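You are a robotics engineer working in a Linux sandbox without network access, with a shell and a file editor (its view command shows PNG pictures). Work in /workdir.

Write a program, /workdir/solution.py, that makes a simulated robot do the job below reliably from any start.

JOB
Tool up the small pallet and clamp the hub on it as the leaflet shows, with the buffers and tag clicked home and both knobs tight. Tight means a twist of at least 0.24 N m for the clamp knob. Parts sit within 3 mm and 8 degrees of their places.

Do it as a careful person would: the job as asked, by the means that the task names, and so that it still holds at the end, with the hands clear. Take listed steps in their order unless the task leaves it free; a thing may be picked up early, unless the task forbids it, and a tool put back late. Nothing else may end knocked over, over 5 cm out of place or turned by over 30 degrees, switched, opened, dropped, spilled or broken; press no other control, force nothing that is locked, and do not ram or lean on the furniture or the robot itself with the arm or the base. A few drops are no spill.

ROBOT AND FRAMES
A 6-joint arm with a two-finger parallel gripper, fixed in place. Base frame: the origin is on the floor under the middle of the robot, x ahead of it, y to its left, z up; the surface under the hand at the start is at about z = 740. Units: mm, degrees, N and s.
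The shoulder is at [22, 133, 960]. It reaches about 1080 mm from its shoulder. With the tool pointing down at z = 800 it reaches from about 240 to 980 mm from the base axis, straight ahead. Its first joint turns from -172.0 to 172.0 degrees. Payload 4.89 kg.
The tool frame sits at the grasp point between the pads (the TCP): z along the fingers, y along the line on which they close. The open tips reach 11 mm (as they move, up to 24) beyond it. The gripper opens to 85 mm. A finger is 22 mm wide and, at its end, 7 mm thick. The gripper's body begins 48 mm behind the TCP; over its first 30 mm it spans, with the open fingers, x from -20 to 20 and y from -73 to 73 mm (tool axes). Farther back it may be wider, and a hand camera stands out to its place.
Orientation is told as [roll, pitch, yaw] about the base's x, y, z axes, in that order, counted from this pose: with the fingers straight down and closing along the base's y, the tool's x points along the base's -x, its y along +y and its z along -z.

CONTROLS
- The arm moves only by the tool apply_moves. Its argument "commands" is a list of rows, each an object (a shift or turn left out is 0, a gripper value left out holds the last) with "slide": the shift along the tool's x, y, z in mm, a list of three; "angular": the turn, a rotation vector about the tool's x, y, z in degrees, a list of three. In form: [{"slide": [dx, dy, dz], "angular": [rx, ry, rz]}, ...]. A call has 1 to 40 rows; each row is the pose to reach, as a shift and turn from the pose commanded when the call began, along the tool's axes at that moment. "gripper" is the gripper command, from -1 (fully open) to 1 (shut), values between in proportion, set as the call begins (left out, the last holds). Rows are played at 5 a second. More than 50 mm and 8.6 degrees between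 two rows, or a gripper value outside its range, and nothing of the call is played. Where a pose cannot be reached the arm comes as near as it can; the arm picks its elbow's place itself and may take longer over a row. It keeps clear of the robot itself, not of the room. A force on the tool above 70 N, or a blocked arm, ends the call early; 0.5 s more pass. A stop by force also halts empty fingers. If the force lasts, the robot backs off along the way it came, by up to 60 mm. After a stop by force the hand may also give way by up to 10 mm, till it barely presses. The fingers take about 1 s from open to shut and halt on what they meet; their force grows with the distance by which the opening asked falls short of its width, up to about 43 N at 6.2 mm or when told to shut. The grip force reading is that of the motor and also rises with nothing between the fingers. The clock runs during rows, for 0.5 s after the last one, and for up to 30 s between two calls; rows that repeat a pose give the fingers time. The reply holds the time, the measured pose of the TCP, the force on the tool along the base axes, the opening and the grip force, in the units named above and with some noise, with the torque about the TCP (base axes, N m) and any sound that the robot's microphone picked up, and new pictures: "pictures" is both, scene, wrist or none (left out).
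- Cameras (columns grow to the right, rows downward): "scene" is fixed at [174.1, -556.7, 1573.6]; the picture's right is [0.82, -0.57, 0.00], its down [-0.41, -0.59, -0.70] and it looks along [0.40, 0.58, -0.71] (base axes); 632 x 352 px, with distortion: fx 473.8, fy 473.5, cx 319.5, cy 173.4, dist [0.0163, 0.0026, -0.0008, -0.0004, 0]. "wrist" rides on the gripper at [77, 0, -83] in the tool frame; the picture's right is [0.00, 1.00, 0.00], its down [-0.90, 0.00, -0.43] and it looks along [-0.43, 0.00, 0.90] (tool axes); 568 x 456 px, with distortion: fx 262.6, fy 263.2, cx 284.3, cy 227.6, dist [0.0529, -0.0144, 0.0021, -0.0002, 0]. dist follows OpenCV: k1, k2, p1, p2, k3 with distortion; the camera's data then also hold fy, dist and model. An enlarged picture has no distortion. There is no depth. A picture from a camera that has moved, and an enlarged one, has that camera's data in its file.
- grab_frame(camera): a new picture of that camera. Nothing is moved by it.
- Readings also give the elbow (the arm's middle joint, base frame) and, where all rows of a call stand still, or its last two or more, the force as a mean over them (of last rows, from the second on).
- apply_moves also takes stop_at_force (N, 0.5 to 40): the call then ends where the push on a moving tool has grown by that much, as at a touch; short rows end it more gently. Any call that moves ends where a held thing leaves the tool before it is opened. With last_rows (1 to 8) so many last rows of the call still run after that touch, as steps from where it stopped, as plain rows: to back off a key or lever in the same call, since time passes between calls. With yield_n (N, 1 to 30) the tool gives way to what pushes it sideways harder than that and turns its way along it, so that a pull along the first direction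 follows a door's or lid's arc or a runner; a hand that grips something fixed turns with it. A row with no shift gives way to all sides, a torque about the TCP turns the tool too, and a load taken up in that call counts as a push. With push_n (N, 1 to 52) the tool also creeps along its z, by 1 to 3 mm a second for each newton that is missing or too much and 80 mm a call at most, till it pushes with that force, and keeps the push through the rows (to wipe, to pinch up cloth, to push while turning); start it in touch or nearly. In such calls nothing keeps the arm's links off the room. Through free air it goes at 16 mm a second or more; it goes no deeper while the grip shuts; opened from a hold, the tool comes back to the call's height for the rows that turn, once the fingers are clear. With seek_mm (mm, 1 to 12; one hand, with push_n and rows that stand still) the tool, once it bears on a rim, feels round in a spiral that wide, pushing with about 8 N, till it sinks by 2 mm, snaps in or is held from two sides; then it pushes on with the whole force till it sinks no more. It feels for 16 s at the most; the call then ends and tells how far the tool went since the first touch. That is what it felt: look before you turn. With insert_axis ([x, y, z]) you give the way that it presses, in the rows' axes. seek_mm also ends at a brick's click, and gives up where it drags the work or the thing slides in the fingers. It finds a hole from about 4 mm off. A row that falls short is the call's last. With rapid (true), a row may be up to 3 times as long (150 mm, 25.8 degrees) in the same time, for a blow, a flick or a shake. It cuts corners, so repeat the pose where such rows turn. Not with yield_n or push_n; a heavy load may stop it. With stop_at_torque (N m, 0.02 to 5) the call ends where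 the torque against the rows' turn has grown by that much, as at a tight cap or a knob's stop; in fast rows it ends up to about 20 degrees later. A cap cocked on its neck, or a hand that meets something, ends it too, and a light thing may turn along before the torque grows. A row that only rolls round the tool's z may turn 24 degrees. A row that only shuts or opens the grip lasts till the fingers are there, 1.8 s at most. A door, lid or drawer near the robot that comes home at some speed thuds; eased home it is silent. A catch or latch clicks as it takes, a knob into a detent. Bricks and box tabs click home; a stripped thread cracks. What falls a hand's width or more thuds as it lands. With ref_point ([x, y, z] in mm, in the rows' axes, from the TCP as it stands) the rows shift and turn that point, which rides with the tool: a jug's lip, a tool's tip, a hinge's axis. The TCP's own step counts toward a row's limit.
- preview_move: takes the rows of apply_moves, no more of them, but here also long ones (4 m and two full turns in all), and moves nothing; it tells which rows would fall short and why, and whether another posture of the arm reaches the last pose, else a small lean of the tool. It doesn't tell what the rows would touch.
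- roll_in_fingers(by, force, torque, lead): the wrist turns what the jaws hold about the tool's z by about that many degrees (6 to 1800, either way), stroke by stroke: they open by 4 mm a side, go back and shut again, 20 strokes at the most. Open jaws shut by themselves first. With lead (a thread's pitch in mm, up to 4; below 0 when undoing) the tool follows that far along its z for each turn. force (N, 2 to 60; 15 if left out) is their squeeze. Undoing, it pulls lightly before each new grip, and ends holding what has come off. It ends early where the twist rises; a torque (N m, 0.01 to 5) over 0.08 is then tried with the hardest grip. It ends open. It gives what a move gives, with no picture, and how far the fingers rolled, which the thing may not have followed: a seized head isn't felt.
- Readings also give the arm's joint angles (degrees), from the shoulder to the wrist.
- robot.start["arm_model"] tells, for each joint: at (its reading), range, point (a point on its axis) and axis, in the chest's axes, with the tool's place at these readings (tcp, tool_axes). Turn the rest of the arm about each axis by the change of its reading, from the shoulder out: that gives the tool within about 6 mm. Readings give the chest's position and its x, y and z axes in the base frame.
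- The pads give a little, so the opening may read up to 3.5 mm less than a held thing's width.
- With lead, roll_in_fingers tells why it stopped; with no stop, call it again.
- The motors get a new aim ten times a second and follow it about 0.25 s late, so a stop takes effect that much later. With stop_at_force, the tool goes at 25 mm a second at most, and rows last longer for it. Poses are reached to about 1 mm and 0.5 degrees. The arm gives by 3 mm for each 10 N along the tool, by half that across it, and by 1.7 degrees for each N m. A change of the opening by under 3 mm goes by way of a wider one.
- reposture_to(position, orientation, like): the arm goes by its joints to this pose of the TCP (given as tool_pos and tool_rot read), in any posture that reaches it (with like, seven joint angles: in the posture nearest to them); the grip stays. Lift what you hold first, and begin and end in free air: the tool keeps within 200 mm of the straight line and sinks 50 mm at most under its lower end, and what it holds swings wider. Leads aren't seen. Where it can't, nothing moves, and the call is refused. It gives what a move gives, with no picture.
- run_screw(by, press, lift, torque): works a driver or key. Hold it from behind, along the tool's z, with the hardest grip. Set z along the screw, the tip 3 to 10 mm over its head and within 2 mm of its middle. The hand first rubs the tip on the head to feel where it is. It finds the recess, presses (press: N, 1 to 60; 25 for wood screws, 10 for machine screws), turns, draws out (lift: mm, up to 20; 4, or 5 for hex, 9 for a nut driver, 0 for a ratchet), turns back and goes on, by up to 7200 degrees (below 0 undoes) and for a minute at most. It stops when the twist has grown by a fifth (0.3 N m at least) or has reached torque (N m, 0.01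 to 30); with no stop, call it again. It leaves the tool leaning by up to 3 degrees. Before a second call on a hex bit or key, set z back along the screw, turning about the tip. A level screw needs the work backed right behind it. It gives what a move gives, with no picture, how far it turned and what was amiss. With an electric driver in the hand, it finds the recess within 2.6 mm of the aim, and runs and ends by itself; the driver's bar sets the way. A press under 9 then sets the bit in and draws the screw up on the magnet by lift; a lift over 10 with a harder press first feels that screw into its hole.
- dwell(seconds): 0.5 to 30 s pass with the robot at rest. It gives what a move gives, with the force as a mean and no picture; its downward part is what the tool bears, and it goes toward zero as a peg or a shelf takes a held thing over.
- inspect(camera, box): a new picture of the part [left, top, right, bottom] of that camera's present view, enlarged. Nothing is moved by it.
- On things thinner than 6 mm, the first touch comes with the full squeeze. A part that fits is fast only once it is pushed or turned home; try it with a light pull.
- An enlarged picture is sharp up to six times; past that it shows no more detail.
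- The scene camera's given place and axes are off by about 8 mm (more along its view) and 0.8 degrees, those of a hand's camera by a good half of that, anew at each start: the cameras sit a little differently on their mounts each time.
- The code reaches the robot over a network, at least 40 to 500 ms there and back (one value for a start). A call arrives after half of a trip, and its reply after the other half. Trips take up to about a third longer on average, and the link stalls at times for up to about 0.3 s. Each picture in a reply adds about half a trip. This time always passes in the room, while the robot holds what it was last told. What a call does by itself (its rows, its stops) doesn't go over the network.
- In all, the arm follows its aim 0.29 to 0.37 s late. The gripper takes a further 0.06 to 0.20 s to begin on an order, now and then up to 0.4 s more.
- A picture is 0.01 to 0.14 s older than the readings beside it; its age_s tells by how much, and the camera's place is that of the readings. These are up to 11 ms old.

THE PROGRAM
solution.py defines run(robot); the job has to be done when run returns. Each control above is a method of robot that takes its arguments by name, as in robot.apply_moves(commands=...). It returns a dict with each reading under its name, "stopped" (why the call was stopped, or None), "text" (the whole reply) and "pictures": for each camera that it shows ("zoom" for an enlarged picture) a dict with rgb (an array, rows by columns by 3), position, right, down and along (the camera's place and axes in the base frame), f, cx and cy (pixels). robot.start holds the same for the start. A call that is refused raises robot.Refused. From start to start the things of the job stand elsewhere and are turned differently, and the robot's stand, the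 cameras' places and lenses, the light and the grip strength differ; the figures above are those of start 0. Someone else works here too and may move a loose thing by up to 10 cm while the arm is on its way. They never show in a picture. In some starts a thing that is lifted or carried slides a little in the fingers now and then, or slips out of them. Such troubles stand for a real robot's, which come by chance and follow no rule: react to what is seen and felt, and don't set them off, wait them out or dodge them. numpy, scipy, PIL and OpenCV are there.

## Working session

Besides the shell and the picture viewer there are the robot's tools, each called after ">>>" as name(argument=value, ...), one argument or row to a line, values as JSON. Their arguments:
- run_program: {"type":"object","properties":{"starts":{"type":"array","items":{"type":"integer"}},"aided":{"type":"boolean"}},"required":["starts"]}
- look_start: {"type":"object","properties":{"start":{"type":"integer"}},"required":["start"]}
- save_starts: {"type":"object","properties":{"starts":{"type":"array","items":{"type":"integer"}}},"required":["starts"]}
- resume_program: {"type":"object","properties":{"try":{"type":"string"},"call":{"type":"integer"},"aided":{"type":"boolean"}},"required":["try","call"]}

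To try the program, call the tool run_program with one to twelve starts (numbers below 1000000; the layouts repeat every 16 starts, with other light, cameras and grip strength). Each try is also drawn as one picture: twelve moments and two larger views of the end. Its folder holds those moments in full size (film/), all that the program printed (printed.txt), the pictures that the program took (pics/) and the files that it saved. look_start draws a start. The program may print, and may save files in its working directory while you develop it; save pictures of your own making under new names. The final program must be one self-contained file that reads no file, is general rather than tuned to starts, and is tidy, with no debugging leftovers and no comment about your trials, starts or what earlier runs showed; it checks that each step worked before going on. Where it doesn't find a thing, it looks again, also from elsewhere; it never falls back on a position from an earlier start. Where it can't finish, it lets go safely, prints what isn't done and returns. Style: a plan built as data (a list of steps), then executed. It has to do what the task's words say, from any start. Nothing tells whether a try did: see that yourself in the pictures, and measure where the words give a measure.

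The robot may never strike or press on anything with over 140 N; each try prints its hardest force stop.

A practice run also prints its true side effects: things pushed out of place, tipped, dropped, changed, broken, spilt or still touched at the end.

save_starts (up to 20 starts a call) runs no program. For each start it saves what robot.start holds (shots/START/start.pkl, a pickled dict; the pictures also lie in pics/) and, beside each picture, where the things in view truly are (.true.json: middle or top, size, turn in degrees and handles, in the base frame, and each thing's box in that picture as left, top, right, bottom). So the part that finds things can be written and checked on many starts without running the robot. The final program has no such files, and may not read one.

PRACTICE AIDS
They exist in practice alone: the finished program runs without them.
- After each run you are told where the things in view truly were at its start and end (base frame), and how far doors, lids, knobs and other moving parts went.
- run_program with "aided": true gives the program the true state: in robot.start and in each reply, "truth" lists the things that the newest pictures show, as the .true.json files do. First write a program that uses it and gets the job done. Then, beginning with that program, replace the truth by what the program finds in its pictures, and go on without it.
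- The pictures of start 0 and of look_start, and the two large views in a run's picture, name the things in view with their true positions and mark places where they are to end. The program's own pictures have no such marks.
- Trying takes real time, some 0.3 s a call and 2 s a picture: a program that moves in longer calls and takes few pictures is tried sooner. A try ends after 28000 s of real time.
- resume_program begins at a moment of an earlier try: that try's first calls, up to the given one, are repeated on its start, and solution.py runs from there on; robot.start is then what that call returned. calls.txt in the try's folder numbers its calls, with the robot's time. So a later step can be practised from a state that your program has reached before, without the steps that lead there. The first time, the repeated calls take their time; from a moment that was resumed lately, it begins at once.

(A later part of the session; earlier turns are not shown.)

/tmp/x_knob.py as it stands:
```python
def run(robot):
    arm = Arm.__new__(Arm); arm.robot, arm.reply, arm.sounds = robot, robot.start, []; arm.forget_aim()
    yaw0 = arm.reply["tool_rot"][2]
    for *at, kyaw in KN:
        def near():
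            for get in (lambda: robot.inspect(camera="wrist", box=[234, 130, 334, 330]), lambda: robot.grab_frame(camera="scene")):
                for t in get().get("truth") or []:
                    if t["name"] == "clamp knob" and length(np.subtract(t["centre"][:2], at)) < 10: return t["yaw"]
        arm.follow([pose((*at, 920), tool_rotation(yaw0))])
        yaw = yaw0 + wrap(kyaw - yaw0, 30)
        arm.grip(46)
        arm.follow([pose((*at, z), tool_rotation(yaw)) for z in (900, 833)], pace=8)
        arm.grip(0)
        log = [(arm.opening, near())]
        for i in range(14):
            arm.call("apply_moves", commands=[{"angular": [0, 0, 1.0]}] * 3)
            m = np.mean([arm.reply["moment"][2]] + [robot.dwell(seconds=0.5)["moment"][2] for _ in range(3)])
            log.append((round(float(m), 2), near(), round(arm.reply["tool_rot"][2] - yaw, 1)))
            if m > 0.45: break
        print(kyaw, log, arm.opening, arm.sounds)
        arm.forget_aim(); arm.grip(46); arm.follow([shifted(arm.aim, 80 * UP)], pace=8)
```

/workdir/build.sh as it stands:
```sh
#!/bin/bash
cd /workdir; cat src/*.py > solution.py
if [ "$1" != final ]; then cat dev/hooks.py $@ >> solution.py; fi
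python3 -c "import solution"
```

```bash
cd /workdir && sed -i 's/yaw = yaw0 + wrap(kyaw - yaw0, 30)/yaw = yaw0 + wrap(kyaw - 12 - yaw0, 30)/; s/range(14)/range(18)/; s/, round(arm.reply\["tool_rot"\]\[2\] - yaw, 1)))/))/' /tmp/x_knob.py; cat /tmp/x_knob.py >> solution.py; echo "KN=[(709,236,93),(709,364,154)]" >> solution.py
```

```text
(no output)
```

>>> resume_program(
  try="037_start560085",
  call=564,
  aided=true,
)

```text
start 560085: the program ran to its end; ended at 1663 s after 194 calls; force stops 0; side effects: none; picture: runs/055_start560085/film.png
truly, at the start (base frame, mm): small pallet middle [710.0, 300.0, 773.0], turned -90.0 degrees; rest pad middle [479.0, 332.0, 752.0], turned 178.0 degrees; rest pad middle [554.0, 280.0, 752.0], turned -71.0 degrees; rest pad middle [651.0, 476.0, 752.0], turned -130.0 degrees; centre pin middle [803.0, 487.0, 763.0], turned 77.0 degrees; index pin middle [489.0, 297.0, 758.0], turned -21.0 degrees; heel post middle [506.0, 80.0, 762.0], turned -146.0 degrees; strap clamp middle [448.0, 532.0, 746.0], turned -72.0 degrees; heel post middle [930.0, 63.0, 762.0], turned -61.0 degrees; strap clamp middle [500.0, 167.0, 746.0], turned -41.0 degrees; flanged hub middle [835.0, 706.0, 756.0], turned -83.0 degrees; corner buffer middle [720.0, -161.0, 753.0], turned -152.0 degrees; corner buffer middle [559.0, 347.0, 753.0], turned 4.0 degrees; corner buffer middle [516.0, -31.0, 753.0], turned -177.0 degrees; corner buffer middle [833.0, 244.0, 753.0], turned -60.0 degrees; data tag middle [765.0, 131.0, 750.0], turned -142.0 degrees
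truly, at the end (base frame, mm): small pallet middle [709.0, 300.0, 773.0], turned -90.0 degrees; rest pad middle [691.0, 331.0, 758.0], turned -90.0 degrees; centre pin middle [709.0, 299.0, 769.0], turned 69.0 degrees; index pin middle [674.0, 300.0, 764.0], turned -91.0 degrees; heel post middle [709.0, 204.0, 768.0], turned 145.0 degrees; strap clamp middle [708.0, 230.0, 789.0], turned -89.0 degrees; heel post middle [709.0, 396.0, 768.0], turned 63.0 degrees; strap clamp middle [710.0, 372.0, 789.0], turned 92.0 degrees; flanged hub middle [709.0, 298.0, 787.0], turned -2.0 degrees; corner buffer middle [777.0, 406.0, 760.0], turned -92.0 degrees; corner buffer middle [777.0, 194.0, 760.0], turned -26.0 degrees; corner buffer middle [641.0, 194.0, 760.0], turned 103.0 degrees; corner buffer middle [641.0, 406.0, 760.0], turned 19.0 degrees; data tag middle [643.0, 356.0, 759.0], turned 17.0 degrees; clamp knob middle [709.0, 236.0, 808.0], turned 82.0 degrees; clamp knob middle [709.0, 364.0, 808.0], turned 152.0 degrees
93 [(33.2, 93.0), (0.05, 93.0), (0.15, 93.0), (0.14, 93.0), (0.17, 92.0), (0.2, 92.0), (0.18, 91.0), (0.18, 90.0), (0.18, 90.0), (0.2, 89.0), (0.19, 88.0), (0.19, 87.0), (0.22, 86.0), (0.17, 86.0), (0.22, 85.0), (0.22, 84.0), (0.2, 83.0), (0.26, 82.0), (0.23, 82.0)] 33.5 []
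154 [(33.2, 154.0), (0.04, 154.0), (0.1, 154.0), (0.17, 154.0), (0.17, 154.0), (0.19, 154.0), (0.23, 153.0), (0.25, 153.0), (0.22, 153.0), (0.2, 153.0), (0.25, 152.0), (0.2, 152.0), (0.21, 152.0), (0.18, 152.0), (0.19, 152.0), (0.13, 152.0), (0.11, 152.0), (0.07, 152.0), (0.11, 152.0)] 33.9 []
```

```bash
cd /workdir && ./build.sh final && cmp solution.py /tmp/final_e.py && echo restored
```

```text
restored
```

```bash
cd /workdir && for r in runs/026_start32017 runs/025_start1671 runs/025_start1706; do echo $r; grep -n " roll_ " $r/printed.txt | cut -c1-330; python3 - $r <<'E'
import sys,re
L=open(sys.argv[1]+'/printed.txt').read().split('\n'); cur=[]
for l in L:
    m=re.search(r'apply 1 \{\} .*\] \[.*, (\S+)\] F (\[.*\]) Mz (\S+) o (\S+)',l)
    if m: cur.append(m.groups())
    if 'took a twist' in l:
        print('  Mz',' '.join(c[2] for c in cur)); print('  o ',' '.join(c[3] for c in cur)); print('  F',cur[0][1],cur[-1][1],l); cur=[]
E
done
```

```text
runs/026_start32017
763:      #418 t923.5 roll_ 0 {'by': 1800, 'force': 25, 'lead': 1.25, 'torque': 0.29} [660.1, 212.5, 837.2] [-0.7, -0.4, -146.8] F [-0.1, 0.0, 0.3] Mz 0.0 o 49.1  {'fingers rolled': 1140.0, 'strokes': 7}
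764:      #419 t990.9 roll_ 0 {'by': 1800, 'force': 25, 'lead': 1.25, 'torque': 0.29} [660.7, 212.9, 835.4] [-0.4, -0.1, -146.4] F [-0.2, -0.2, 0.1] Mz 0.02 o 49.1  {'fingers rolled': 900.0, 'strokes': 6}
765:      #420 t1017.9 roll_ 0 {'by': 1800, 'force': 25, 'lead': 1.25, 'torque': 0.29} [660.2, 212.3, 836.0] [-0.5, 0.5, -82.6] F [0.2, -0.6, 0.4] Mz -0.02 o 49.1 the twist at the wrist rose to the torque asked for {'fingers rolled': 131.0, 'strokes': 3}
809:      #443 t1123.6 roll_ 0 {'by': 1800, 'force': 25, 'lead': 1.25, 'torque': 0.29} [666.9, 84.6, 839.5] [-0.3, -0.4, -156.5] F [-0.3, -0.4, -0.6] Mz 0.01 o 49.0  {'fingers rolled': 970.0, 'strokes': 6}
810:      #444 t1191.2 roll_ 0 {'by': 1800, 'force': 25, 'lead': 1.25, 'torque': 0.29} [666.9, 84.8, 837.5] [-0.3, -0.1, -156.6] F [-0.3, -1.3, 0.7] Mz 0.01 o 49.0  {'fingers rolled': 900.0, 'strokes': 6}
811:      #445 t1230.0 roll_ 0 {'by': 1800, 'force': 25, 'lead': 1.25, 'torque': 0.29} [667.3, 84.9, 836.6] [-0.1, 0.3, -64.5] F [0.6, -0.2, -0.4] Mz 0.02 o 49.0 the twist at the wrist rose to the torque asked for {'fingers rolled': 306.0, 'strokes': 4}
  Mz 0.35 0.47 0.51
  o  32.6 32.6 33.1
  F [-0.5, -1.2, 4.9] [0.8, -2.6, 1.8] The clamp knob at (-64, 0) took a twist of 0.44 N m.
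  Mz 0.36 0.27 0.37 0.45 0.25 0.45 0.38 0.3 0.36 0.36 0.43 0.44
  o  32.9 32.9 32.9 32.9 32.9 32.9 32.9 32.8 32.8 32.8 32.8 32.8
  F [-1.7, -0.5, 1.0] [-1.1, 0.6, 2.2] The clamp knob at (64, 0) took a twist of 0.41 N m.
runs/025_start1671
847:      #475 t1024.3 roll_ 0 {'by': 1800, 'force': 25, 'lead': 1.25, 'torque': 0.29} [578.3, 317.4, 835.1] [0.4, -0.7, -131.5] F [-0.7, 0.2, -0.2] Mz -0.02 o 49.2  {'fingers rolled': 1200.0, 'strokes': 7}
848:      #476 t1091.8 roll_ 0 {'by': 1800, 'force': 25, 'lead': 1.25, 'torque': 0.29} [578.5, 317.5, 834.0] [-0.2, -0.6, -132.2] F [-1.1, -0.8, 0.1] Mz 0.02 o 49.2  {'fingers rolled': 900.0, 'strokes': 6}
849:      #477 t1117.7 roll_ 0 {'by': 1800, 'force': 25, 'lead': 1.25, 'torque': 0.29} [578.5, 317.0, 834.1] [-0.2, 0.4, -17.4] F [-1.3, 0.2, -0.2] Mz 0.02 o 49.2 the twist at the wrist rose to the torque asked for {'fingers rolled': 106.0, 'strokes': 3}
893:      #500 t1225.6 roll_ 0 {'by': 1800, 'force': 25, 'lead': 1.25, 'torque': 0.29} [703.6, 290.6, 837.5] [-0.3, -0.4, -142.4] F [-0.6, 0.8, -0.5] Mz 0.0 o 49.2  {'fingers rolled': 1030.0, 'strokes': 7}
894:      #501 t1291.1 roll_ 0 {'by': 1800, 'force': 25, 'lead': 1.25, 'torque': 0.29} [703.1, 290.7, 834.9] [0.5, -0.1, -142.2] F [0.1, -0.7, 0.8] Mz 0.0 o 49.2  {'fingers rolled': 900.0, 'strokes': 6}
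895:      #502 t1328.6 roll_ 0 {'by': 1800, 'force': 25, 'lead': 1.25, 'torque': 0.29} [702.7, 290.6, 835.5] [-0.6, 0.1, 10.9] F [-0.1, 0.0, -0.3] Mz 0.03 o 49.2 the twist at the wrist rose to the torque asked for {'fingers rolled': 255.0, 'strokes': 4}
  Mz 0.38 0.43 0.45
  o  32.4 33.2 33.2
  F [-2.3, -1.4, 0.2] [-2.7, -2.2, -0.2] The clamp knob at (-64, 0) took a twist of 0.42 N m.
  Mz 0.26 0.37 0.36 0.45 0.48
  o  32.7 32.7 32.7 32.7 32.7
  F [-4.5, -0.4, 1.4] [-2.2, 1.4, 0.5] The clamp knob at (64, 0) took a twist of 0.43 N m.
runs/025_start1706
765:      #420 t849.8 roll_ 0 {'by': 1800, 'force': 25, 'lead': 1.25, 'torque': 0.29} [660.6, 265.1, 838.0] [0.3, -0.8, -139.6] F [0.1, -0.3, -0.2] Mz 0.01 o 49.1  {'fingers rolled': 1130.0, 'strokes': 7}
766:      #421 t920.6 roll_ 0 {'by': 1800, 'force': 25, 'lead': 1.25, 'torque': 0.29} [661.0, 265.5, 836.7] [0.5, -0.8, -139.2] F [0.2, 0.5, 0.2] Mz -0.02 o 49.1  {'fingers rolled': 900.0, 'strokes': 6}
767:      #422 t972.5 roll_ 0 {'by': 1800, 'force': 25, 'lead': 1.25, 'torque': 0.29} [660.9, 265.3, 836.1] [0.0, 1.0, 39.5] F [-0.7, -1.5, 0.2] Mz -0.02 o 49.1 the twist at the wrist rose to the torque asked for {'fingers rolled': 406.0, 'strokes': 5}
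814:      #447 t1082.7 roll_ 0 {'by': 1800, 'force': 25, 'lead': 1.25, 'torque': 0.29} [659.9, 137.6, 838.9] [0.4, 0.5, -150.0] F [0.2, 0.4, 0.7] Mz 0.02 o 49.3  {'fingers rolled': 960.0, 'strokes': 6}
815:      #448 t1150.2 roll_ 0 {'by': 1800, 'force': 25, 'lead': 1.25, 'torque': 0.29} [660.1, 137.7, 837.0] [0.0, -0.3, -150.1] F [-0.5, 0.7, 0.8] Mz 0.01 o 49.3  {'fingers rolled': 900.0, 'strokes': 6}
816:      #449 t1189.4 roll_ 0 {'by': 1800, 'force': 25, 'lead': 1.25, 'torque': 0.29} [659.8, 137.7, 836.4] [-0.1, 0.0, -63.8] F [-0.7, 0.4, -0.7] Mz 0.02 o 49.3 the twist at the wrist rose to the torque asked for {'fingers rolled': 304.0, 'strokes': 4}
  Mz 0.31 0.24 0.44 0.6
  o  32.8 32.8 32.8 33.4
  F [3.0, -3.5, 1.6] [0.5, -0.2, 1.4] The clamp knob at (-64, 0) took a twist of 0.52 N m.
  Mz 0.23 0.38 0.28 0.32 0.33 0.36 0.37 0.29 0.34 0.41 0.39 0.32 0.34 0.4 0.34 0.43 0.34 0.4 0.34 0.3 0.24
  o  32.9 32.9 32.9 32.9 33.0 33.0 33.0 33.0 33.0 33.0 33.0 33.0 33.0 33.0 33.0 33.5 33.5 33.5 33.5 33.5 34.3
  F [0.0, 2.4, 1.1] [0.8, -4.3, 0.0] The clamp knob at (64, 0) took a twist of 0.39 N m.
```

```bash
cd /workdir && awk '{printf "%s:%s%s ", $1,$2,substr($4,1,1)}' runs/037_start560085/calls.txt | cut -d' ' -f430-; ls runs | head -30; grep -l -i "twist" runs/00*/printed.txt runs/01[0-5]*/printed.txt 2>/dev/null
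```

```text
430:1040.2a 431:1042.7a 432:1044.7a 433:1046.6a 434:1046.9i 435:1048.9a 436:1052.1a 437:1052.4i 438:1054.6a 439:1057.0a 440:1057.2i 441:1062.2a 442:1064.3a 443:1064.6i 444:1066.8a 445:1071.4a 446:1071.7i 447:1074.1a 448:1077.6a 449:1079.2a 450:1081.7a 451:1083.4a 452:1085.8a 453:1086.0i 454:1088.0a 455:1090.4a 456:1090.6i 457:1095.2a 458:1096.9a 459:1097.2i 460:1099.1a 461:1104.3a 462:1104.6i 463:1107.3a 464:1107.6i 465:1108.3i 466:1110.8a 467:1113.4a 468:1180.0r 469:1248.1r 470:1286.5r 471:1287.8a 472:1290.4a 473:1292.3a 474:1294.0a 475:1294.3i 476:1297.5a 477:1298.7a 478:1298.9i 479:1301.4a 480:1306.6a 481:1309.9a 482:1311.4a 483:1311.7i 484:1313.0a 485:1314.1a 486:1315.2a 487:1316.4a 488:1317.5a 489:1318.7a 490:1319.8a 491:1320.9a 492:1322.1a 493:1323.2a 494:1324.4a 495:1325.6a 496:1326.7a 497:1327.9a 498:1329.0a 499:1330.2a 500:1331.3a 501:1332.5a 502:1333.6a 503:1334.7a 504:1335.8a 505:1337.0a 506:1338.1a 507:1339.2a 508:1340.3a 509:1341.4a 510:1342.5a 511:1343.7a 512:1344.8a 513:1346.1a 514:1347.2a 515:1348.3a 516:1349.5a 517:1350.6a 518:1351.9a 519:1353.0a 520:1355.0a 521:1356.3a 522:1357.4a 523:1358.5a 524:1359.7a 525:1360.8a 526:1361.9a 527:1363.0a 528:1365.0a 529:1366.2a 530:1367.3a 531:1368.4a 532:1369.6a 533:1370.7a 534:1371.8a 535:1373.4a 536:1375.9a 537:1377.8a 538:1379.6a 539:1379.8i 540:1383.0a 541:1384.2a 542:1384.4i 543:1386.8a 544:1390.7a 545:1394.1a 546:1396.2a 547:1396.5i 548:1397.8a 549:1399.0a 550:1400.1a 551:1401.2a 552:1402.4a 553:1403.5a 554:1404.6a 555:1405.9a 556:1407.0a 557:1408.1a 558:1409.2a 559:1410.8a 560:1413.3a 561:1415.3a 562:1417.2a 563:1417.5i 564:1420.8a 
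002_start1
003_start0
004_start0
005_start0
006_start0
007_start0
008_start3
008_start5
008_start6
009_start0
010_start0
011_start0
012_start0
013_start0
014_start1
014_start2
014_start4
014_start6
015_start1
015_start2
015_start4
015_start6
016_start10
016_start11
016_start12
016_start13
016_start14
016_start15
016_start3
016_start4
runs/012_start0/printed.txt
runs/015_start1/printed.txt
runs/015_start2/printed.txt
```

```bash
cd /workdir && ls && wc -l src/*.py solution.py && grep -n "TIGHT" src/*.py && cat /tmp/x_knob.py
```

```text
brief.sh
build.sh
dev
log.sh
pics
resume.sh
runs
seg.sh
shots
solution.py
src
start0
   107 src/00_head.py
   202 src/10_shapes.py
   409 src/20_vision.py
   152 src/30_arm.py
   360 src/40_bench.py
   570 src/50_fitter.py
    41 src/90_plan.py
  1841 solution.py
  3682 total
src/50_fitter.py:9:TIGHT = 0.29       # the twist in N m that a knob has to take, with a margin for the sensor's noise
src/50_fitter.py:441:            if self.roll(1800, torque=TIGHT):
src/50_fitter.py:477:        while len(twists) < 60 and taken < (TIGHT if arm.opening > shut + 0.9 else 1.4 * TIGHT):
src/50_fitter.py:484:        return taken >= TIGHT


def run(robot):
    arm = Arm.__new__(Arm); arm.robot, arm.reply, arm.sounds = robot, robot.start, []; arm.forget_aim()
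    yaw0 = arm.reply["tool_rot"][2]
    for *at, kyaw in KN:
        def near():
            for get in (lambda: robot.inspect(camera="wrist", box=[234, 130, 334, 330]), lambda: robot.grab_frame(camera="scene")):
                for t in get().get("truth") or []:
                    if t["name"] == "clamp knob" and length(np.subtract(t["centre"][:2], at)) < 10: return t["yaw"]
        arm.follow([pose((*at, 920), tool_rotation(yaw0))])
        yaw = yaw0 + wrap(kyaw - 12 - yaw0, 30)
        arm.grip(46)
        arm.follow([pose((*at, z), tool_rotation(yaw)) for z in (900, 833)], pace=8)
        arm.grip(0)
        log = [(arm.opening, near())]
        for i in range(18):
            arm.call("apply_moves", commands=[{"angular": [0, 0, 1.0]}] * 3)
            m = np.mean([arm.reply["moment"][2]] + [robot.dwell(seconds=0.5)["moment"][2] for _ in range(3)])
            log.append((round(float(m), 2), near()))
            if m > 0.45: break
        print(kyaw, log, arm.opening, arm.sounds)
        arm.forget_aim(); arm.grip(46); arm.follow([shifted(arm.aim, 80 * UP)], pace=8)
```

```bash
cd /workdir && cat src/50_fitter.py
```

```text
# ---------------------------------------------------------------- handling

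TILTS = (-62, 28)  # how far the tool can tilt close to the table
SLIGHT = 12.0      # the tilt of the tool up to which it can put a part into its place
SPARE = 12.0       # how much wider than a part the fingers open
PITCH = 1.25       # of the studs
LIKELY = 0.5       # the likeness at which a part may be there
SURE = 0.68        # the likeness at which it is taken to be there
TIGHT = 0.29       # the twist in N m that a knob has to take, with a margin for the sensor's noise

# The tool's tilts and rolls that are tried, in this order, on a part that is hemmed in.
MAKESHIFT_LEANS = [(0, 0)] + [(side * tilt, side * roll) for tilt, roll in (
    (20, 0), (40, 0), (0, 18), (0, 28), (55, 0), (0, 38)) for side in (-1, 1)]


@dataclass(frozen=True)
class Step:
    action: str          # "set", "click", "screw" or "tighten"
    part: Part
    at: tuple            # on the pallet
    level: float         # of the part's foot over the pallet's top, when it is home
    travel: float        # from the first touch to home
    yaw: float = 0.0

    @property
    def place(self):
        return pose((*self.at, DECK + self.level), turn(z=self.yaw))

    def askew(self, seen):
        """How far the part seen on the pallet is turned from its place; only the hub has play."""
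        return wrap(facing(seen) - self.yaw, HUB.period) if self.part is HUB else 0.0

    def is_home(self, seen):
        return (seen - self.place)[2, 3] < 2.5 and abs(self.askew(seen)) < 2.5


@dataclass(frozen=True)
class Grip:
    tool: np.ndarray
    tilt: float
    width: float
    makeshift: bool = False  # good only for getting the part out into the open

    @property
    def opening(self):
        return min(self.width + (0.5 if self.makeshift else 1) * SPARE, 85)

    @property
    def tips(self):
        return carry(self.tool, finger_reach(self.width) * UP)

    @property
    def way_in(self):
        """Poses that the tool takes as it goes in, and as it lifts."""
        return [self.tool, self.tool @ pose((0, 0, -20)), self.tool @ pose((0, 0, -55)),
                shifted(self.tool, 15 * UP)]

    def repeats(self, other):
        return (length(self.tips - other.tips) < (5 if self.makeshift else 12)
                and abs(self.tool[:3, 1] @ other.tool[:3, 1]) > 0.93)


def grip_width(part, in_tool):
    if part is STRAP:
        return np.ptp(carry(in_tool, part.shape.hull)[:, 1])
    return part.width


class Fitter:
    """Picks parts up and fits them to the pallet."""

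    def __init__(self, bench):
        self.bench, self.arm = bench, bench.arm
        self.misses = 0      # how often the part has not gone in since it was gripped
        self.failed = []     # the grips that have failed in the present step
        self.last_held_at = self.arm.tool[:3, 3]
        self.placed = False  # whether the present step's part may be in its place already
        self.fast = False    # whether it has been found to be clicked home, or tight

    # -- finding and picking

    def waist_grip(self, sighting, yaw, tilt):
        """The grip on the part's waist, with the fingertips clear of its floor."""
        part, frame = sighting.part, sighting.frame
        rotation = tool_rotation(yaw, tilt)
        width = grip_width(part, pose(rot=rotation.T) @ frame)
        waist = carry(frame, part.waist * UP)
        floor = carry(frame, part.shape.hull)[:, 2].min()
        corner = 11 * abs(rotation[2, 0])
        depth = 5 - corner if is_upright(frame) and abs(tilt) <= SLIGHT else 7
        tips = waist + depth * rotation[:, 2]
        tips[2] = max(tips[2], floor + 1.8 + corner)
        return Grip(pose(tips - finger_reach(width) * rotation[:, 2], rotation), tilt, width)

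    def makeshift_grips(self, sighting, tilt, roll):
        """Grips with only a corner or the tips of the fingers, or end to end, best first."""
        part, frame = sighting.part, sighting.frame
        skin = carry(frame, part.shape.skin)
        lowest = skin[:, 2].min() + 2 + 0.2 * abs(tilt)
        heights = np.arange(lowest, skin[:, 2].max() - 3, 3)
        yaws = facing(frame) + np.arange(0, 360, (part.flats or 15) if is_level(frame) else 90)
        for aside, height, yaw in product((0, -4, 4, -8, 8), heights, yaws):
            centred = pose((*sighting.middle[:2], height), tool_rotation(yaw, tilt, roll))
            tips = centred @ pose((aside, 0, 0))
            x, y, z = carry(inverse(tips), skin).T
            depth = -np.maximum(np.abs(x) - 11, z)
            between, well_between = y[depth > 0], y[depth > 2.5]
            if len(well_between) and 5 < np.ptp(between) < min(np.ptp(well_between) + 0.7, 78):
                middle, width = (between.min() + between.max()) / 2, np.ptp(between)
                tool = tips @ pose((0, middle, -finger_reach(width)))
                grip = Grip(tool, tilt, width, makeshift=True)
                if grip.tips[2] - (grip.opening / 2 + 7) * abs(tool[2, 1]) > lowest - 1:
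                    yield grip

    def placings(self, step, in_tool):
        """The tool poses, in the pallet's frame, that put a part so held into its place."""
        return [step.place @ pose(rot=turn(z=yaw)) @ inverse(in_tool)
                for yaw in np.arange(0, 360, step.part.period or 10)]

    def merit(self, tool, balls, obstacles):
        """How good a pose is: clear of things, with the wrist near the middle of its range."""
        gap = self.bench.clearance(tool, balls, obstacles, 12.0)
        if gap < 0.5:
            return -np.inf
        return min(gap, 6) + 0.3 * gap - 0.008 * abs(self.arm.posture(tool)[0])

    def next_rest(self, part, in_tool):
        """The most upright way to set down a part so held: its lean, and the tool's tilt."""
        if abs(in_tool[1, 2]) > 0.5:
            return 90.0, 0.0
        in_hand = heading([-in_tool[2, 2], in_tool[0, 2]])
        for rest in sorted([0.0] + [lean(lie) for lie in part.shape.lies]):
            for tilt in (wrap(rest - in_hand), wrap(-rest - in_hand)):
                if TILTS[0] - 6 <= tilt <= TILTS[1] + 6:
                    return rest, tilt
        return 180.0, 0.0

    def rate_grip(self, step, sighting, grip, obstacles):
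        """How good a grip is; best is one with which the part can go straight to its place."""
        part, frame = sighting.part, sighting.frame
        in_tool, balls = inverse(grip.tool) @ frame, hand_balls(grip.opening)
        if any(map(grip.repeats, self.failed)) or np.isinf(self.merit(grip.tool, balls, obstacles)):
            return -np.inf
        merit = min(self.merit(tool, balls, obstacles) for tool in grip.way_in)
        direct = is_upright(frame) and not grip.tilt and grip.width < part.width + 5
        if direct and part.period > 45:
            onward = max(self.merit(self.bench.pallet @ placing, balls, obstacles)
                         for placing in self.placings(step, in_tool))
            direct = np.isfinite(onward)
            merit += 0.3 * (onward - 9) if direct else 0
        rest, down = self.next_rest(part, in_tool)
        strain = sum(max(tilt / limit for limit in TILTS) ** 2 for tilt in (grip.tilt, down))
        return (merit - 3 * (not direct) - 0.2 * rest - 0.02 * (grip.width - part.width)
                - 2.5 * strain)

    def choose_grip(self, step, sighting):
        """The best grip from straight above, or else a tilted one, or else a makeshift."""
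        part, frame = sighting.part, sighting.frame
        obstacles = self.bench.obstacles(without=sighting)
        yaws = facing(frame) + np.arange(0, 360, (part.flats or 10) if is_level(frame) else 180)
        choices = []
        for tilts in ([0], range(TILTS[0], 46, 5)):
            grips = [self.waist_grip(sighting, yaw, tilt) for yaw, tilt in product(yaws, tilts)]
            choices += [(self.rate_grip(step, sighting, grip, obstacles), grip) for grip in grips]
            merit, grip = best(choices)
            if merit > 3:
                break
        return grip if np.isfinite(merit) else self.choose_makeshift(sighting, obstacles)

    def choose_makeshift(self, sighting, obstacles):
        """The clearest grip on a part that is hemmed in, even if it may graze something."""
        for tilt, roll in MAKESHIFT_LEANS:
            choices = [(min(self.bench.clearance(tool, hand_balls(grip.opening), obstacles, 3.0)
                            for tool in grip.way_in), grip)
                       for grip in self.makeshift_grips(sighting, tilt, roll)
                       if not any(map(grip.repeats, self.failed))]
            if choices and best(choices)[0] > -2:
                return best(choices)[1]
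        self.failed.clear()
        raise Setback(f"the {sighting.part.name} cannot be reached")

    def locate(self, step):
        """Looks at a loose part from above; searches ever wider if it is not there."""
        bench, part = self.bench, step.part
        sighting = max((seen for seen in bench.loose if seen.part is part), default=None,
                       key=lambda seen: seen.score + 0.3 * (bench.off_pallet(seen.middle) < 20))
        if sighting is None:
            bench.survey(fallen=part)
            if bench.lacks(part):
                self.placed, bench.dismissed = True, []
            raise Setback(f"no {part.name} was in sight")
        try:
            rotations = [self.choose_grip(step, sighting).tool[:3, :3]]
        except Setback:
            rotations = []
        offsets = [(60, 0, 110), (35, 0, 130), (0, 0, 140), (0, 0, 200)]
        self.arm.grip(85)
        if bench.visit(bench.viewpoints(sighting.middle, offsets, rotations)):
            above = bench.look(sighting.middle, 35 + part.shape.size).behind(bench.fixtures()[1:])
            frame = match_turned([above], part, sighting.frame, (-8, -4, 0, 4, 8), 9, 0.75)[1]
            if likeness([above], part, frame)[0] > LIKELY:
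                sighting.frame = frame
                return sighting, above
        self.dismiss(sighting)

    def dismiss(self, sighting):
        """Gives up a sighting that a close look does not bear out, and looks round for the part."""
        self.bench.loose.remove(sighting)
        self.bench.dismissed.append(sighting)
        self.bench.search_round(sighting.middle, sighting.part)
        raise Setback(f"the {sighting.part.name} was not where it had been seen")

    def pick(self, step):
        """Takes a loose part in the hand, and lifts it a little."""
        bench, arm, part = self.bench, self.arm, step.part
        sighting, above = self.locate(step)
        self.hover(self.choose_grip(step, sighting))
        close = bench.look(sighting.middle, part.shape.size + 8).behind(bench.fixtures()[1:])
        score, sighting.frame = recognise([above, close], part, sighting.middle, part.rests,
                                          bench.floors(sighting.middle))
        scores = score, likeness([close], part, sighting.frame)[0]
        if min(scores) < LIKELY or max(scores) < SURE or bench.is_fitted(sighting):
            self.dismiss(sighting)
        grip = self.choose_grip(step, sighting)
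        self.close_on(sighting, grip)
        if is_upright(sighting.frame) and not grip.makeshift:
            bench.centre_camera()
        bench.loose.remove(sighting)
        stopped = arm.follow([shifted(arm.aim, 15 * UP)], pace=5, stop_at_force=15)
        if stopped and self.still_holding():
            self.let_go(arm.opening + SPARE)
            self.placed = True
            raise Setback(f"the {part.name} does not come off")

    def hover(self, grip):
        """Opens the fingers for the grip and stands off from it, unless that is so already."""
        off = inverse(self.arm.aim) @ grip.tool @ pose((0, 0, -50))
        if abs(self.arm.opening - grip.opening) > 1.5:
            self.arm.grip(grip.opening)
        if length(off[:3, 3]) > 5 or length(rotvec(off)) > 6:
            self.bench.travel(self.arm.aim @ off)

    def close_on(self, sighting, grip):
        """Goes in along the fingers, shuts them on the part, and notes how it lies in them."""
        arm, part, frame = self.arm, sighting.part, sighting.frame
        self.hover(grip)
        self.failed.append(grip)
        if arm.follow([grip.tool @ pose((0, 0, -40)), grip.tool], pace=5, stop_at_force=8):
            self.let_go(grip.opening)
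            raise Setback(f"the fingers met something on the way to the {part.name}")
        arm.grip(0)
        if arm.opening < 4 or abs(arm.opening - grip.width) > 3.5 and not grip.makeshift:
            self.let_go(grip.opening)
            raise Setback(f"the fingers did not close on the {part.name}")
        self.failed.pop()
        self.last_held_at, self.misses = arm.tool[:3, 3], 2 * grip.makeshift
        held = self.bench.held = Sighting(part, inverse(arm.tool) @ frame, sighting.score)
        if not grip.makeshift:
            flats = part.flats if is_level(frame) else 180
            askew = wrap(facing(frame) - heading(arm.tool[:3, 1]) + 90, flats) if flats else 0
            held.frame[:3, :3] = arm.tool[:3, :3].T @ turn(z=-askew) @ frame[:3, :3]
            held.frame[1, 3] -= carry(held.frame, part.waist * UP)[1]
            held.frame = self.look_in_hand(0)

    def look_in_hand(self, slide):
        """The held part's pose in the tool frame, if it has slid down by that much at the most."""
        held, model = self.bench.held, alone(self.bench.held.part)
        view = self.bench.look(carry(self.arm.tool, held.middle), held.part.shape.size + 6)
        frame = view.tool @ held.frame
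        drop = max(np.arange(-slide / 4, slide + 0.1, 0.5), key=lambda drop: match(
            [view], model, shifted(frame, -drop * UP), 0, 0.5, 200)[0] - 0.012 * abs(drop))
        yaws = range(-15, 16) if slide and held.part is HUB else [0]
        frame = match_turned([view], held.part, shifted(frame, -drop * UP), yaws, 1.5, 0.5)[1]
        axes = pose(carry(frame, held.part.waist * UP), view.tool[:3, :3])
        slack = (1.5, 0.3, 0.8, 0.2, 3, 0.5) if slide else (1.5, 0.3, 0.3, 0.2, 0.7, 0.5)
        return inverse(view.tool) @ fit([view], model, frame, slack, axes=axes)[1]

    def check_hold(self):
        """Makes sure that the part is still in the hand, and follows it if it has slid."""
        held = self.bench.held
        if not self.still_holding():
            raise Setback(f"the {held.part.name} slipped out of the fingers")
        self.last_held_at = self.arm.tool[:3, 3]
        seen = self.look_in_hand(12)
        view_line = unit(held.middle - self.bench.camera_in_tool[:3, 3])
        slide = carry(seen, held.part.shape.hull) - carry(held.frame, held.part.shape.hull)
        if length(np.cross(slide, view_line)).mean() > 0.4:
            held.frame = seen

    def still_holding(self):
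        return self.arm.opening > 3

    def let_go(self, width):
        """Opens the fingers and draws them back along themselves."""
        self.arm.grip(width)
        self.bench.held = None
        self.arm.follow([self.arm.aim @ pose((0, 0, -45))], pace=8)

    # -- setting down

    def set_down(self):
        """Puts the held part on a free spot of the table, as upright as the hold allows."""
        bench, arm, held = self.bench, self.arm, self.bench.held
        obstacles = bench.obstacles()
        spots = grid(bench.on_table(bench.centre), 500, 20.0).reshape(-1, 3)
        spots = spots[bench.is_bare(spots) & (np.abs(arm.radius(spots) - 620) < 190)]
        room = np.minimum(obstacles.query(spots + 10 * UP, distance_upper_bound=90)[0], 90)
        spots = spots[np.argsort(0.03 * length(spots - arm.tool[:3, 3]) - room)[:60:2]]
        balls = hand_balls(min(arm.opening + SPARE, 85))
        rest, tilt = self.next_rest(held.part, held.frame)
        spins = (-140, -110, -70, -40, 40, 70, 110, 140) if rest else range(0, 360, 20)

        def standing(spot, spin):
            rotation = tool_rotation(arm.bearing(spot) + spin, tilt)
            hull = carry(held.frame, held.part.shape.hull) @ rotation.T
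            return pose(spot - [*(rotation @ held.middle)[:2], hull[:, 2].min()], rotation)

        merit, spot, spin = best(
            (min(self.merit(shifted(standing(spot, spin), rise * UP), balls, obstacles)
                 for rise in (0, 40)) - 0.1 * rank, spot, spin)
            for rank, spot in enumerate(spots) for spin in spins)
        if np.isinf(merit):
            raise Setback(f"there is no room to set the {held.part.name} down")
        bench.travel(shifted(standing(spot, spin), 25 * UP))
        self.check_hold()
        tool = standing(spot, spin)
        arm.follow([shifted(tool, 20 * UP), shifted(tool, 4 * UP)], pace=5, stop_at_force=4)
        self.touch_down(12, pace=0.5)

    def touch_down(self, depth, pace):
        """Lowers the held part until it bears, and lets it go."""
        arm, held = self.arm, self.bench.held
        arm.follow([shifted(arm.aim, -depth * UP)], pace=pace, stop_at_force=2.5)
        self.bench.loose.append(Sighting(held.part, arm.tool @ held.frame, 3.0))
        self.let_go(arm.opening + SPARE)

    # -- fitting

    def fit_to_insert(self, step):
        """Whether the part is so held that it can go into its place without a new grip."""
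        bench, held = self.bench, self.bench.held
        balls, obstacles = hand_balls(self.arm.opening + 8), bench.obstacles()
        corners = [(x, 0, finger_reach(self.arm.opening)) for x in (-11, 11)]
        tips_over_pallet = carry(inverse(held.frame), corners)[:, 2].min() + step.level
        return (self.misses < 2 and tips_over_pallet > 1
                and 180 - lean(held.frame) < (3 if step.action == "screw" else SLIGHT)
                and abs(self.arm.opening - held.part.width) < 3.5
                and any(np.isfinite(self.merit(bench.pallet @ placing, balls, obstacles))
                        for placing in self.placings(step, held.frame)))

    def bring_over(self, step):
        """Holds the part over its place; gives the part's pose for when it is home."""
        bench, arm = self.bench, self.arm
        balls, obstacles = hand_balls(arm.opening + 8), bench.obstacles()
        placing = max(self.placings(step, bench.held.frame),
                      key=lambda tool: self.merit(bench.pallet @ tool, balls, obstacles)
                      - 0.01 * length((tool @ bench.camera_in_tool)[:2, 3]))
        seated = placing @ bench.held.frame
        target = (bench.pallet @ seated)[:3, 3] + step.travel * UP
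        rotation = (bench.pallet @ placing)[:3, :3]
        if not bench.visit(bench.viewpoints(target, [(70, 0, 125), (60, 0, 160)], [rotation])):
            raise Setback("the pallet cannot be reached")
        above = bench.look(target, 110)
        bench.track_pallet([above])
        bench.travel(shifted(bench.pallet @ placing, (step.travel + 30) * UP))
        close = bench.look(target, 60 + step.part.shape.size)
        bench.track_pallet([above, close])
        self.check_hold()
        return bench.pallet @ seated

    def lower(self, home, force, pace=1.2):
        """Goes down toward home until it bears with this force; gives the height that is left."""
        self.arm.follow([shifted(home, -(2 + 0.3 * force) * UP)], pace=pace, stop_at_force=force)
        return self.arm.tool[2, 3] - home[2, 3]

    def insert(self, step):
        """Brings the held part down to just over its place, and seats it."""
        arm = self.arm
        seated = self.bring_over(step)
        home = seated @ inverse(self.bench.held.frame)
        self.placed = True
        self.misses += 1
        if arm.follow([shifted(home, (step.travel + rise) * UP) for rise in (23, 5)],
                      pace=5, stop_at_force=6):
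            arm.follow([shifted(arm.aim, 25 * UP)], pace=5)
            raise Setback(f"the {step.part.name} did not get down to its place")
        self.seat(step, seated)

    def seat(self, step, seated):
        """Lowers the held part home, feeling its way past any rim that it meets."""
        arm, held = self.arm, self.bench.held
        home = pose(seated[:3, 3] - arm.tool[:3, :3] @ held.frame[:3, 3], arm.aim[:3, :3])
        arm.sounds.clear()
        lowest, failures = np.inf, 0
        while True:
            left = self.lower(home, 5)
            if step.action == "click" and not self.has_clicked() and left < step.travel - 3:
                left = self.lower(home, 18)
            if not self.still_holding() or left > step.travel + 5:
                break
            if left < (step.travel - 1.2 if step.action == "screw" else 2.5):
                self.fast = step.action == "click" and (self.has_clicked() or self.resists_pull())
                if self.fast or step.action != "click":
                    return self.finish(step)
            lowest, failures = (left, 0) if left < lowest - 2 else (lowest, failures + 1)
            if failures > 4:
                break
            self.rub(1.2 + 0.4 * failures)
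            home[:2, 3] = arm.tool[:2, 3]
        arm.follow([shifted(arm.aim, (step.travel + 25) * UP)], pace=5, stop_at_force=15)
        raise Setback(f"the {step.part.name} did not go into its place")

    def rub(self, radius):
        """Sinks by 2 mm in a spiral that widens to this radius, rocking a little as it goes."""
        aim, path = self.arm.aim, []
        for share in np.linspace(0, 1, 40):
            aside = radius * (0.25 + 0.75 * share) * compass(1, 1200 * share)[0]
            rock = pose(rot=turn(z=0.7 * radius * np.sin(4 * np.pi * share)))
            path.append(shifted(aim @ rock, aside - 2 * share * UP))
        self.arm.follow(path + [shifted(aim, -2 * UP)], pace=0.6 * radius, stop_at_force=12)

    def has_clicked(self):
        return self.arm.sounds[-1:] == ["snap"]

    def resists_pull(self):
        """Draws the hand up little by little; tells if the part stays down under a steady pull."""
        arm, pull = self.arm, 0.0
        start, row = arm.tool[2, 3], {"slide": (0.4 * arm.tool[2, :3]).tolist()}
        for _ in range(25):
            arm.call("apply_moves", commands=[row] * 6)
            pull = -arm.reply.get("mean force", np.zeros(3))[2]
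            if pull > 3.5 or arm.tool[2, 3] > start + 1:
                break
        arm.forget_aim()
        return pull > 3.5 and arm.tool[2, 3] < start + 1

    def finish(self, step):
        """Runs a knob down until it is snug; lets go."""
        self.bench.held = None
        for _ in range(5 if step.action == "screw" else 0):
            if self.roll(1800, torque=TIGHT):
                break
        self.let_go(step.part.width + 8)

    def roll(self, angle, **limits):
        stopped = self.arm.call("roll_in_fingers", by=angle, force=25,
                                lead=float(np.copysign(PITCH, angle)), **limits)
        self.arm.forget_aim()
        return stopped

    def grip_in_place(self, step, seen, rolls=(0,)):
        """Takes hold of the part where it is seen on the pallet, with room for these rolls."""
        part, bench = step.part, self.bench
        sighting = Sighting(part, bench.pallet @ seen, 1.0)
        balls, obstacles = hand_balls(part.width + SPARE), bench.obstacles()
        self.close_on(sighting, max(
            (self.waist_grip(sighting, facing(sighting.frame) + yaw, 0)
             for yaw in range(0, 360, 180 if part is STRAP else 30)),
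            key=lambda grip: min(self.merit(grip.tool @ pose(rot=turn(z=roll)), balls, obstacles)
                                 for roll in rolls)))

    def reseat(self, step, seen):
        """Takes a part that is in its place, but not home, the rest of the way."""
        self.grip_in_place(step, seen)
        if step.part is KNOB:
            self.roll(-360)
            self.arm.grip(0)
        if step.askew(seen):
            self.arm.follow([self.arm.aim @ pose(rot=turn(z=step.askew(seen)))], stop_at_force=12)
        self.seat(step, self.bench.pallet @ step.place)

    def tighten(self, step, seen):
        """Turns a seated knob until it is well tight or the fingers slip; tells if it is tight."""
        arm = self.arm
        self.grip_in_place(step, seen, range(0, 91, 15))
        twists, taken, shut = [0.0] * 3, 0.0, arm.opening
        while len(twists) < 60 and taken < (TIGHT if arm.opening > shut + 0.9 else 1.4 * TIGHT):
            arm.call("apply_moves", commands=[{"angular": [0, 0, 1.5]}])
            twists.append(arm.reply["moment"][2])
            taken = max(taken, np.mean(twists[-3:]), twists[-1] - 0.08)
        arm.forget_aim()
        self.let_go(KNOB.width + SPARE)
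        print(f"The {KNOB.name} at {step.at} took a twist of {taken:.2f} N m.")
        return taken >= TIGHT

    def examine(self, step):
        """The pose on the pallet in which the part is seen at or over its place, or None."""
        bench, part = self.bench, step.part
        middle = carry(bench.pallet @ step.place, part.shape.middle)
        if not bench.visit(bench.viewpoints(middle, [(-20, 0, 105), (-30, 0, 150)],
                                            [self.arm.aim[:3, :3]])):
            raise Setback("the pallet cannot be reached")
        self.arm.grip(85)
        view = bench.look(middle, 80 + part.shape.size / 2)
        bench.track_pallet([view.behind([(part.shape, bench.pallet @ step.place)])])
        view = view.behind(bench.fixtures())
        yaws = {KNOB: range(0, 30, 3), HUB: np.arange(-9, 10, 1.5)}.get(part, [0])
        heights = []
        for rise in range(int(step.travel) + 2):
            raised = shifted(step.place, rise * UP)
            score, frame = match_turned([view], part, bench.pallet @ raised, yaws, 0.5, 0.5)
            heights.append((score - 0.015 * rise, raised, frame))
        _, raised, frame = best(heights)
        if likeness([view], part, frame, (0.7, 0.7, 0.5, 0, 0, 1))[0] < SURE:
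            return None
        return pose(raised[:3, 3], bench.pallet[:3, :3].T @ frame[:3, :3])

    # -- the steps

    def search_for_dropped(self, part):
        """Looks for a part along the way since it was last known to be in the hand."""
        start, end = self.last_held_at, self.arm.tool[:3, 3]
        count = 1 + int(length(end - start) / 200)
        for point in np.linspace(start, end, 2 * count + 1)[-2::-2]:
            self.bench.search_round(point, part)
            if not self.bench.lacks(part, SURE):
                break

    def begin(self, step):
        """Sets out on a step; one that tightens finds its part in place already."""
        bench = self.bench
        self.placed, self.fast, self.failed = step.action == "tighten", False, []
        if self.placed:
            bench.assembly = [(shape, place) for shape, place in bench.assembly
                              if length((place - step.place)[:3, 3]) > 1]

    def attempt(self, step):
        """Takes the step on from wherever it stands; tells whether it is done."""
        bench = self.bench
        if bench.held and not self.still_holding():
            bench.held = None
            if not self.placed:
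                self.search_for_dropped(step.part)
        if bench.held or not self.placed:
            self.placed = False
            if not bench.held:
                self.pick(step)
            if not self.fit_to_insert(step):
                self.set_down()
                return False
            self.insert(step)
        seen = self.examine(step)
        if seen is None:
            self.placed = step.action == "tighten"
            self.search_for_dropped(step.part)
            raise Setback(f"the {step.part.name} does not sit in its place")
        if not step.is_home(seen) or step.action == "click" and not self.fast:
            self.reseat(step, seen)
            return False
        if step.action == "tighten" and not self.fast:
            self.fast = self.tighten(step, seen)
            return False
        bench.assembly.append((step.part.shape, pose(step.place[:3, 3], seen[:3, :3])))
        if step.part in bench.wanted:
            bench.wanted.remove(step.part)
        return True

    def withdraw(self):
        """Puts down what is still in the hand, and lifts the hand clear of everything."""
        bench, arm = self.bench, self.arm
        if bench.held and self.still_holding():
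            try:
                self.set_down()
            except Setback:
                self.touch_down(arm.tool[2, 3] - bench.table, pace=3)
        bench.held = None
        bench.travel(bench.waypoint(arm.aim, bench.table + 260, 560))
        return True
```

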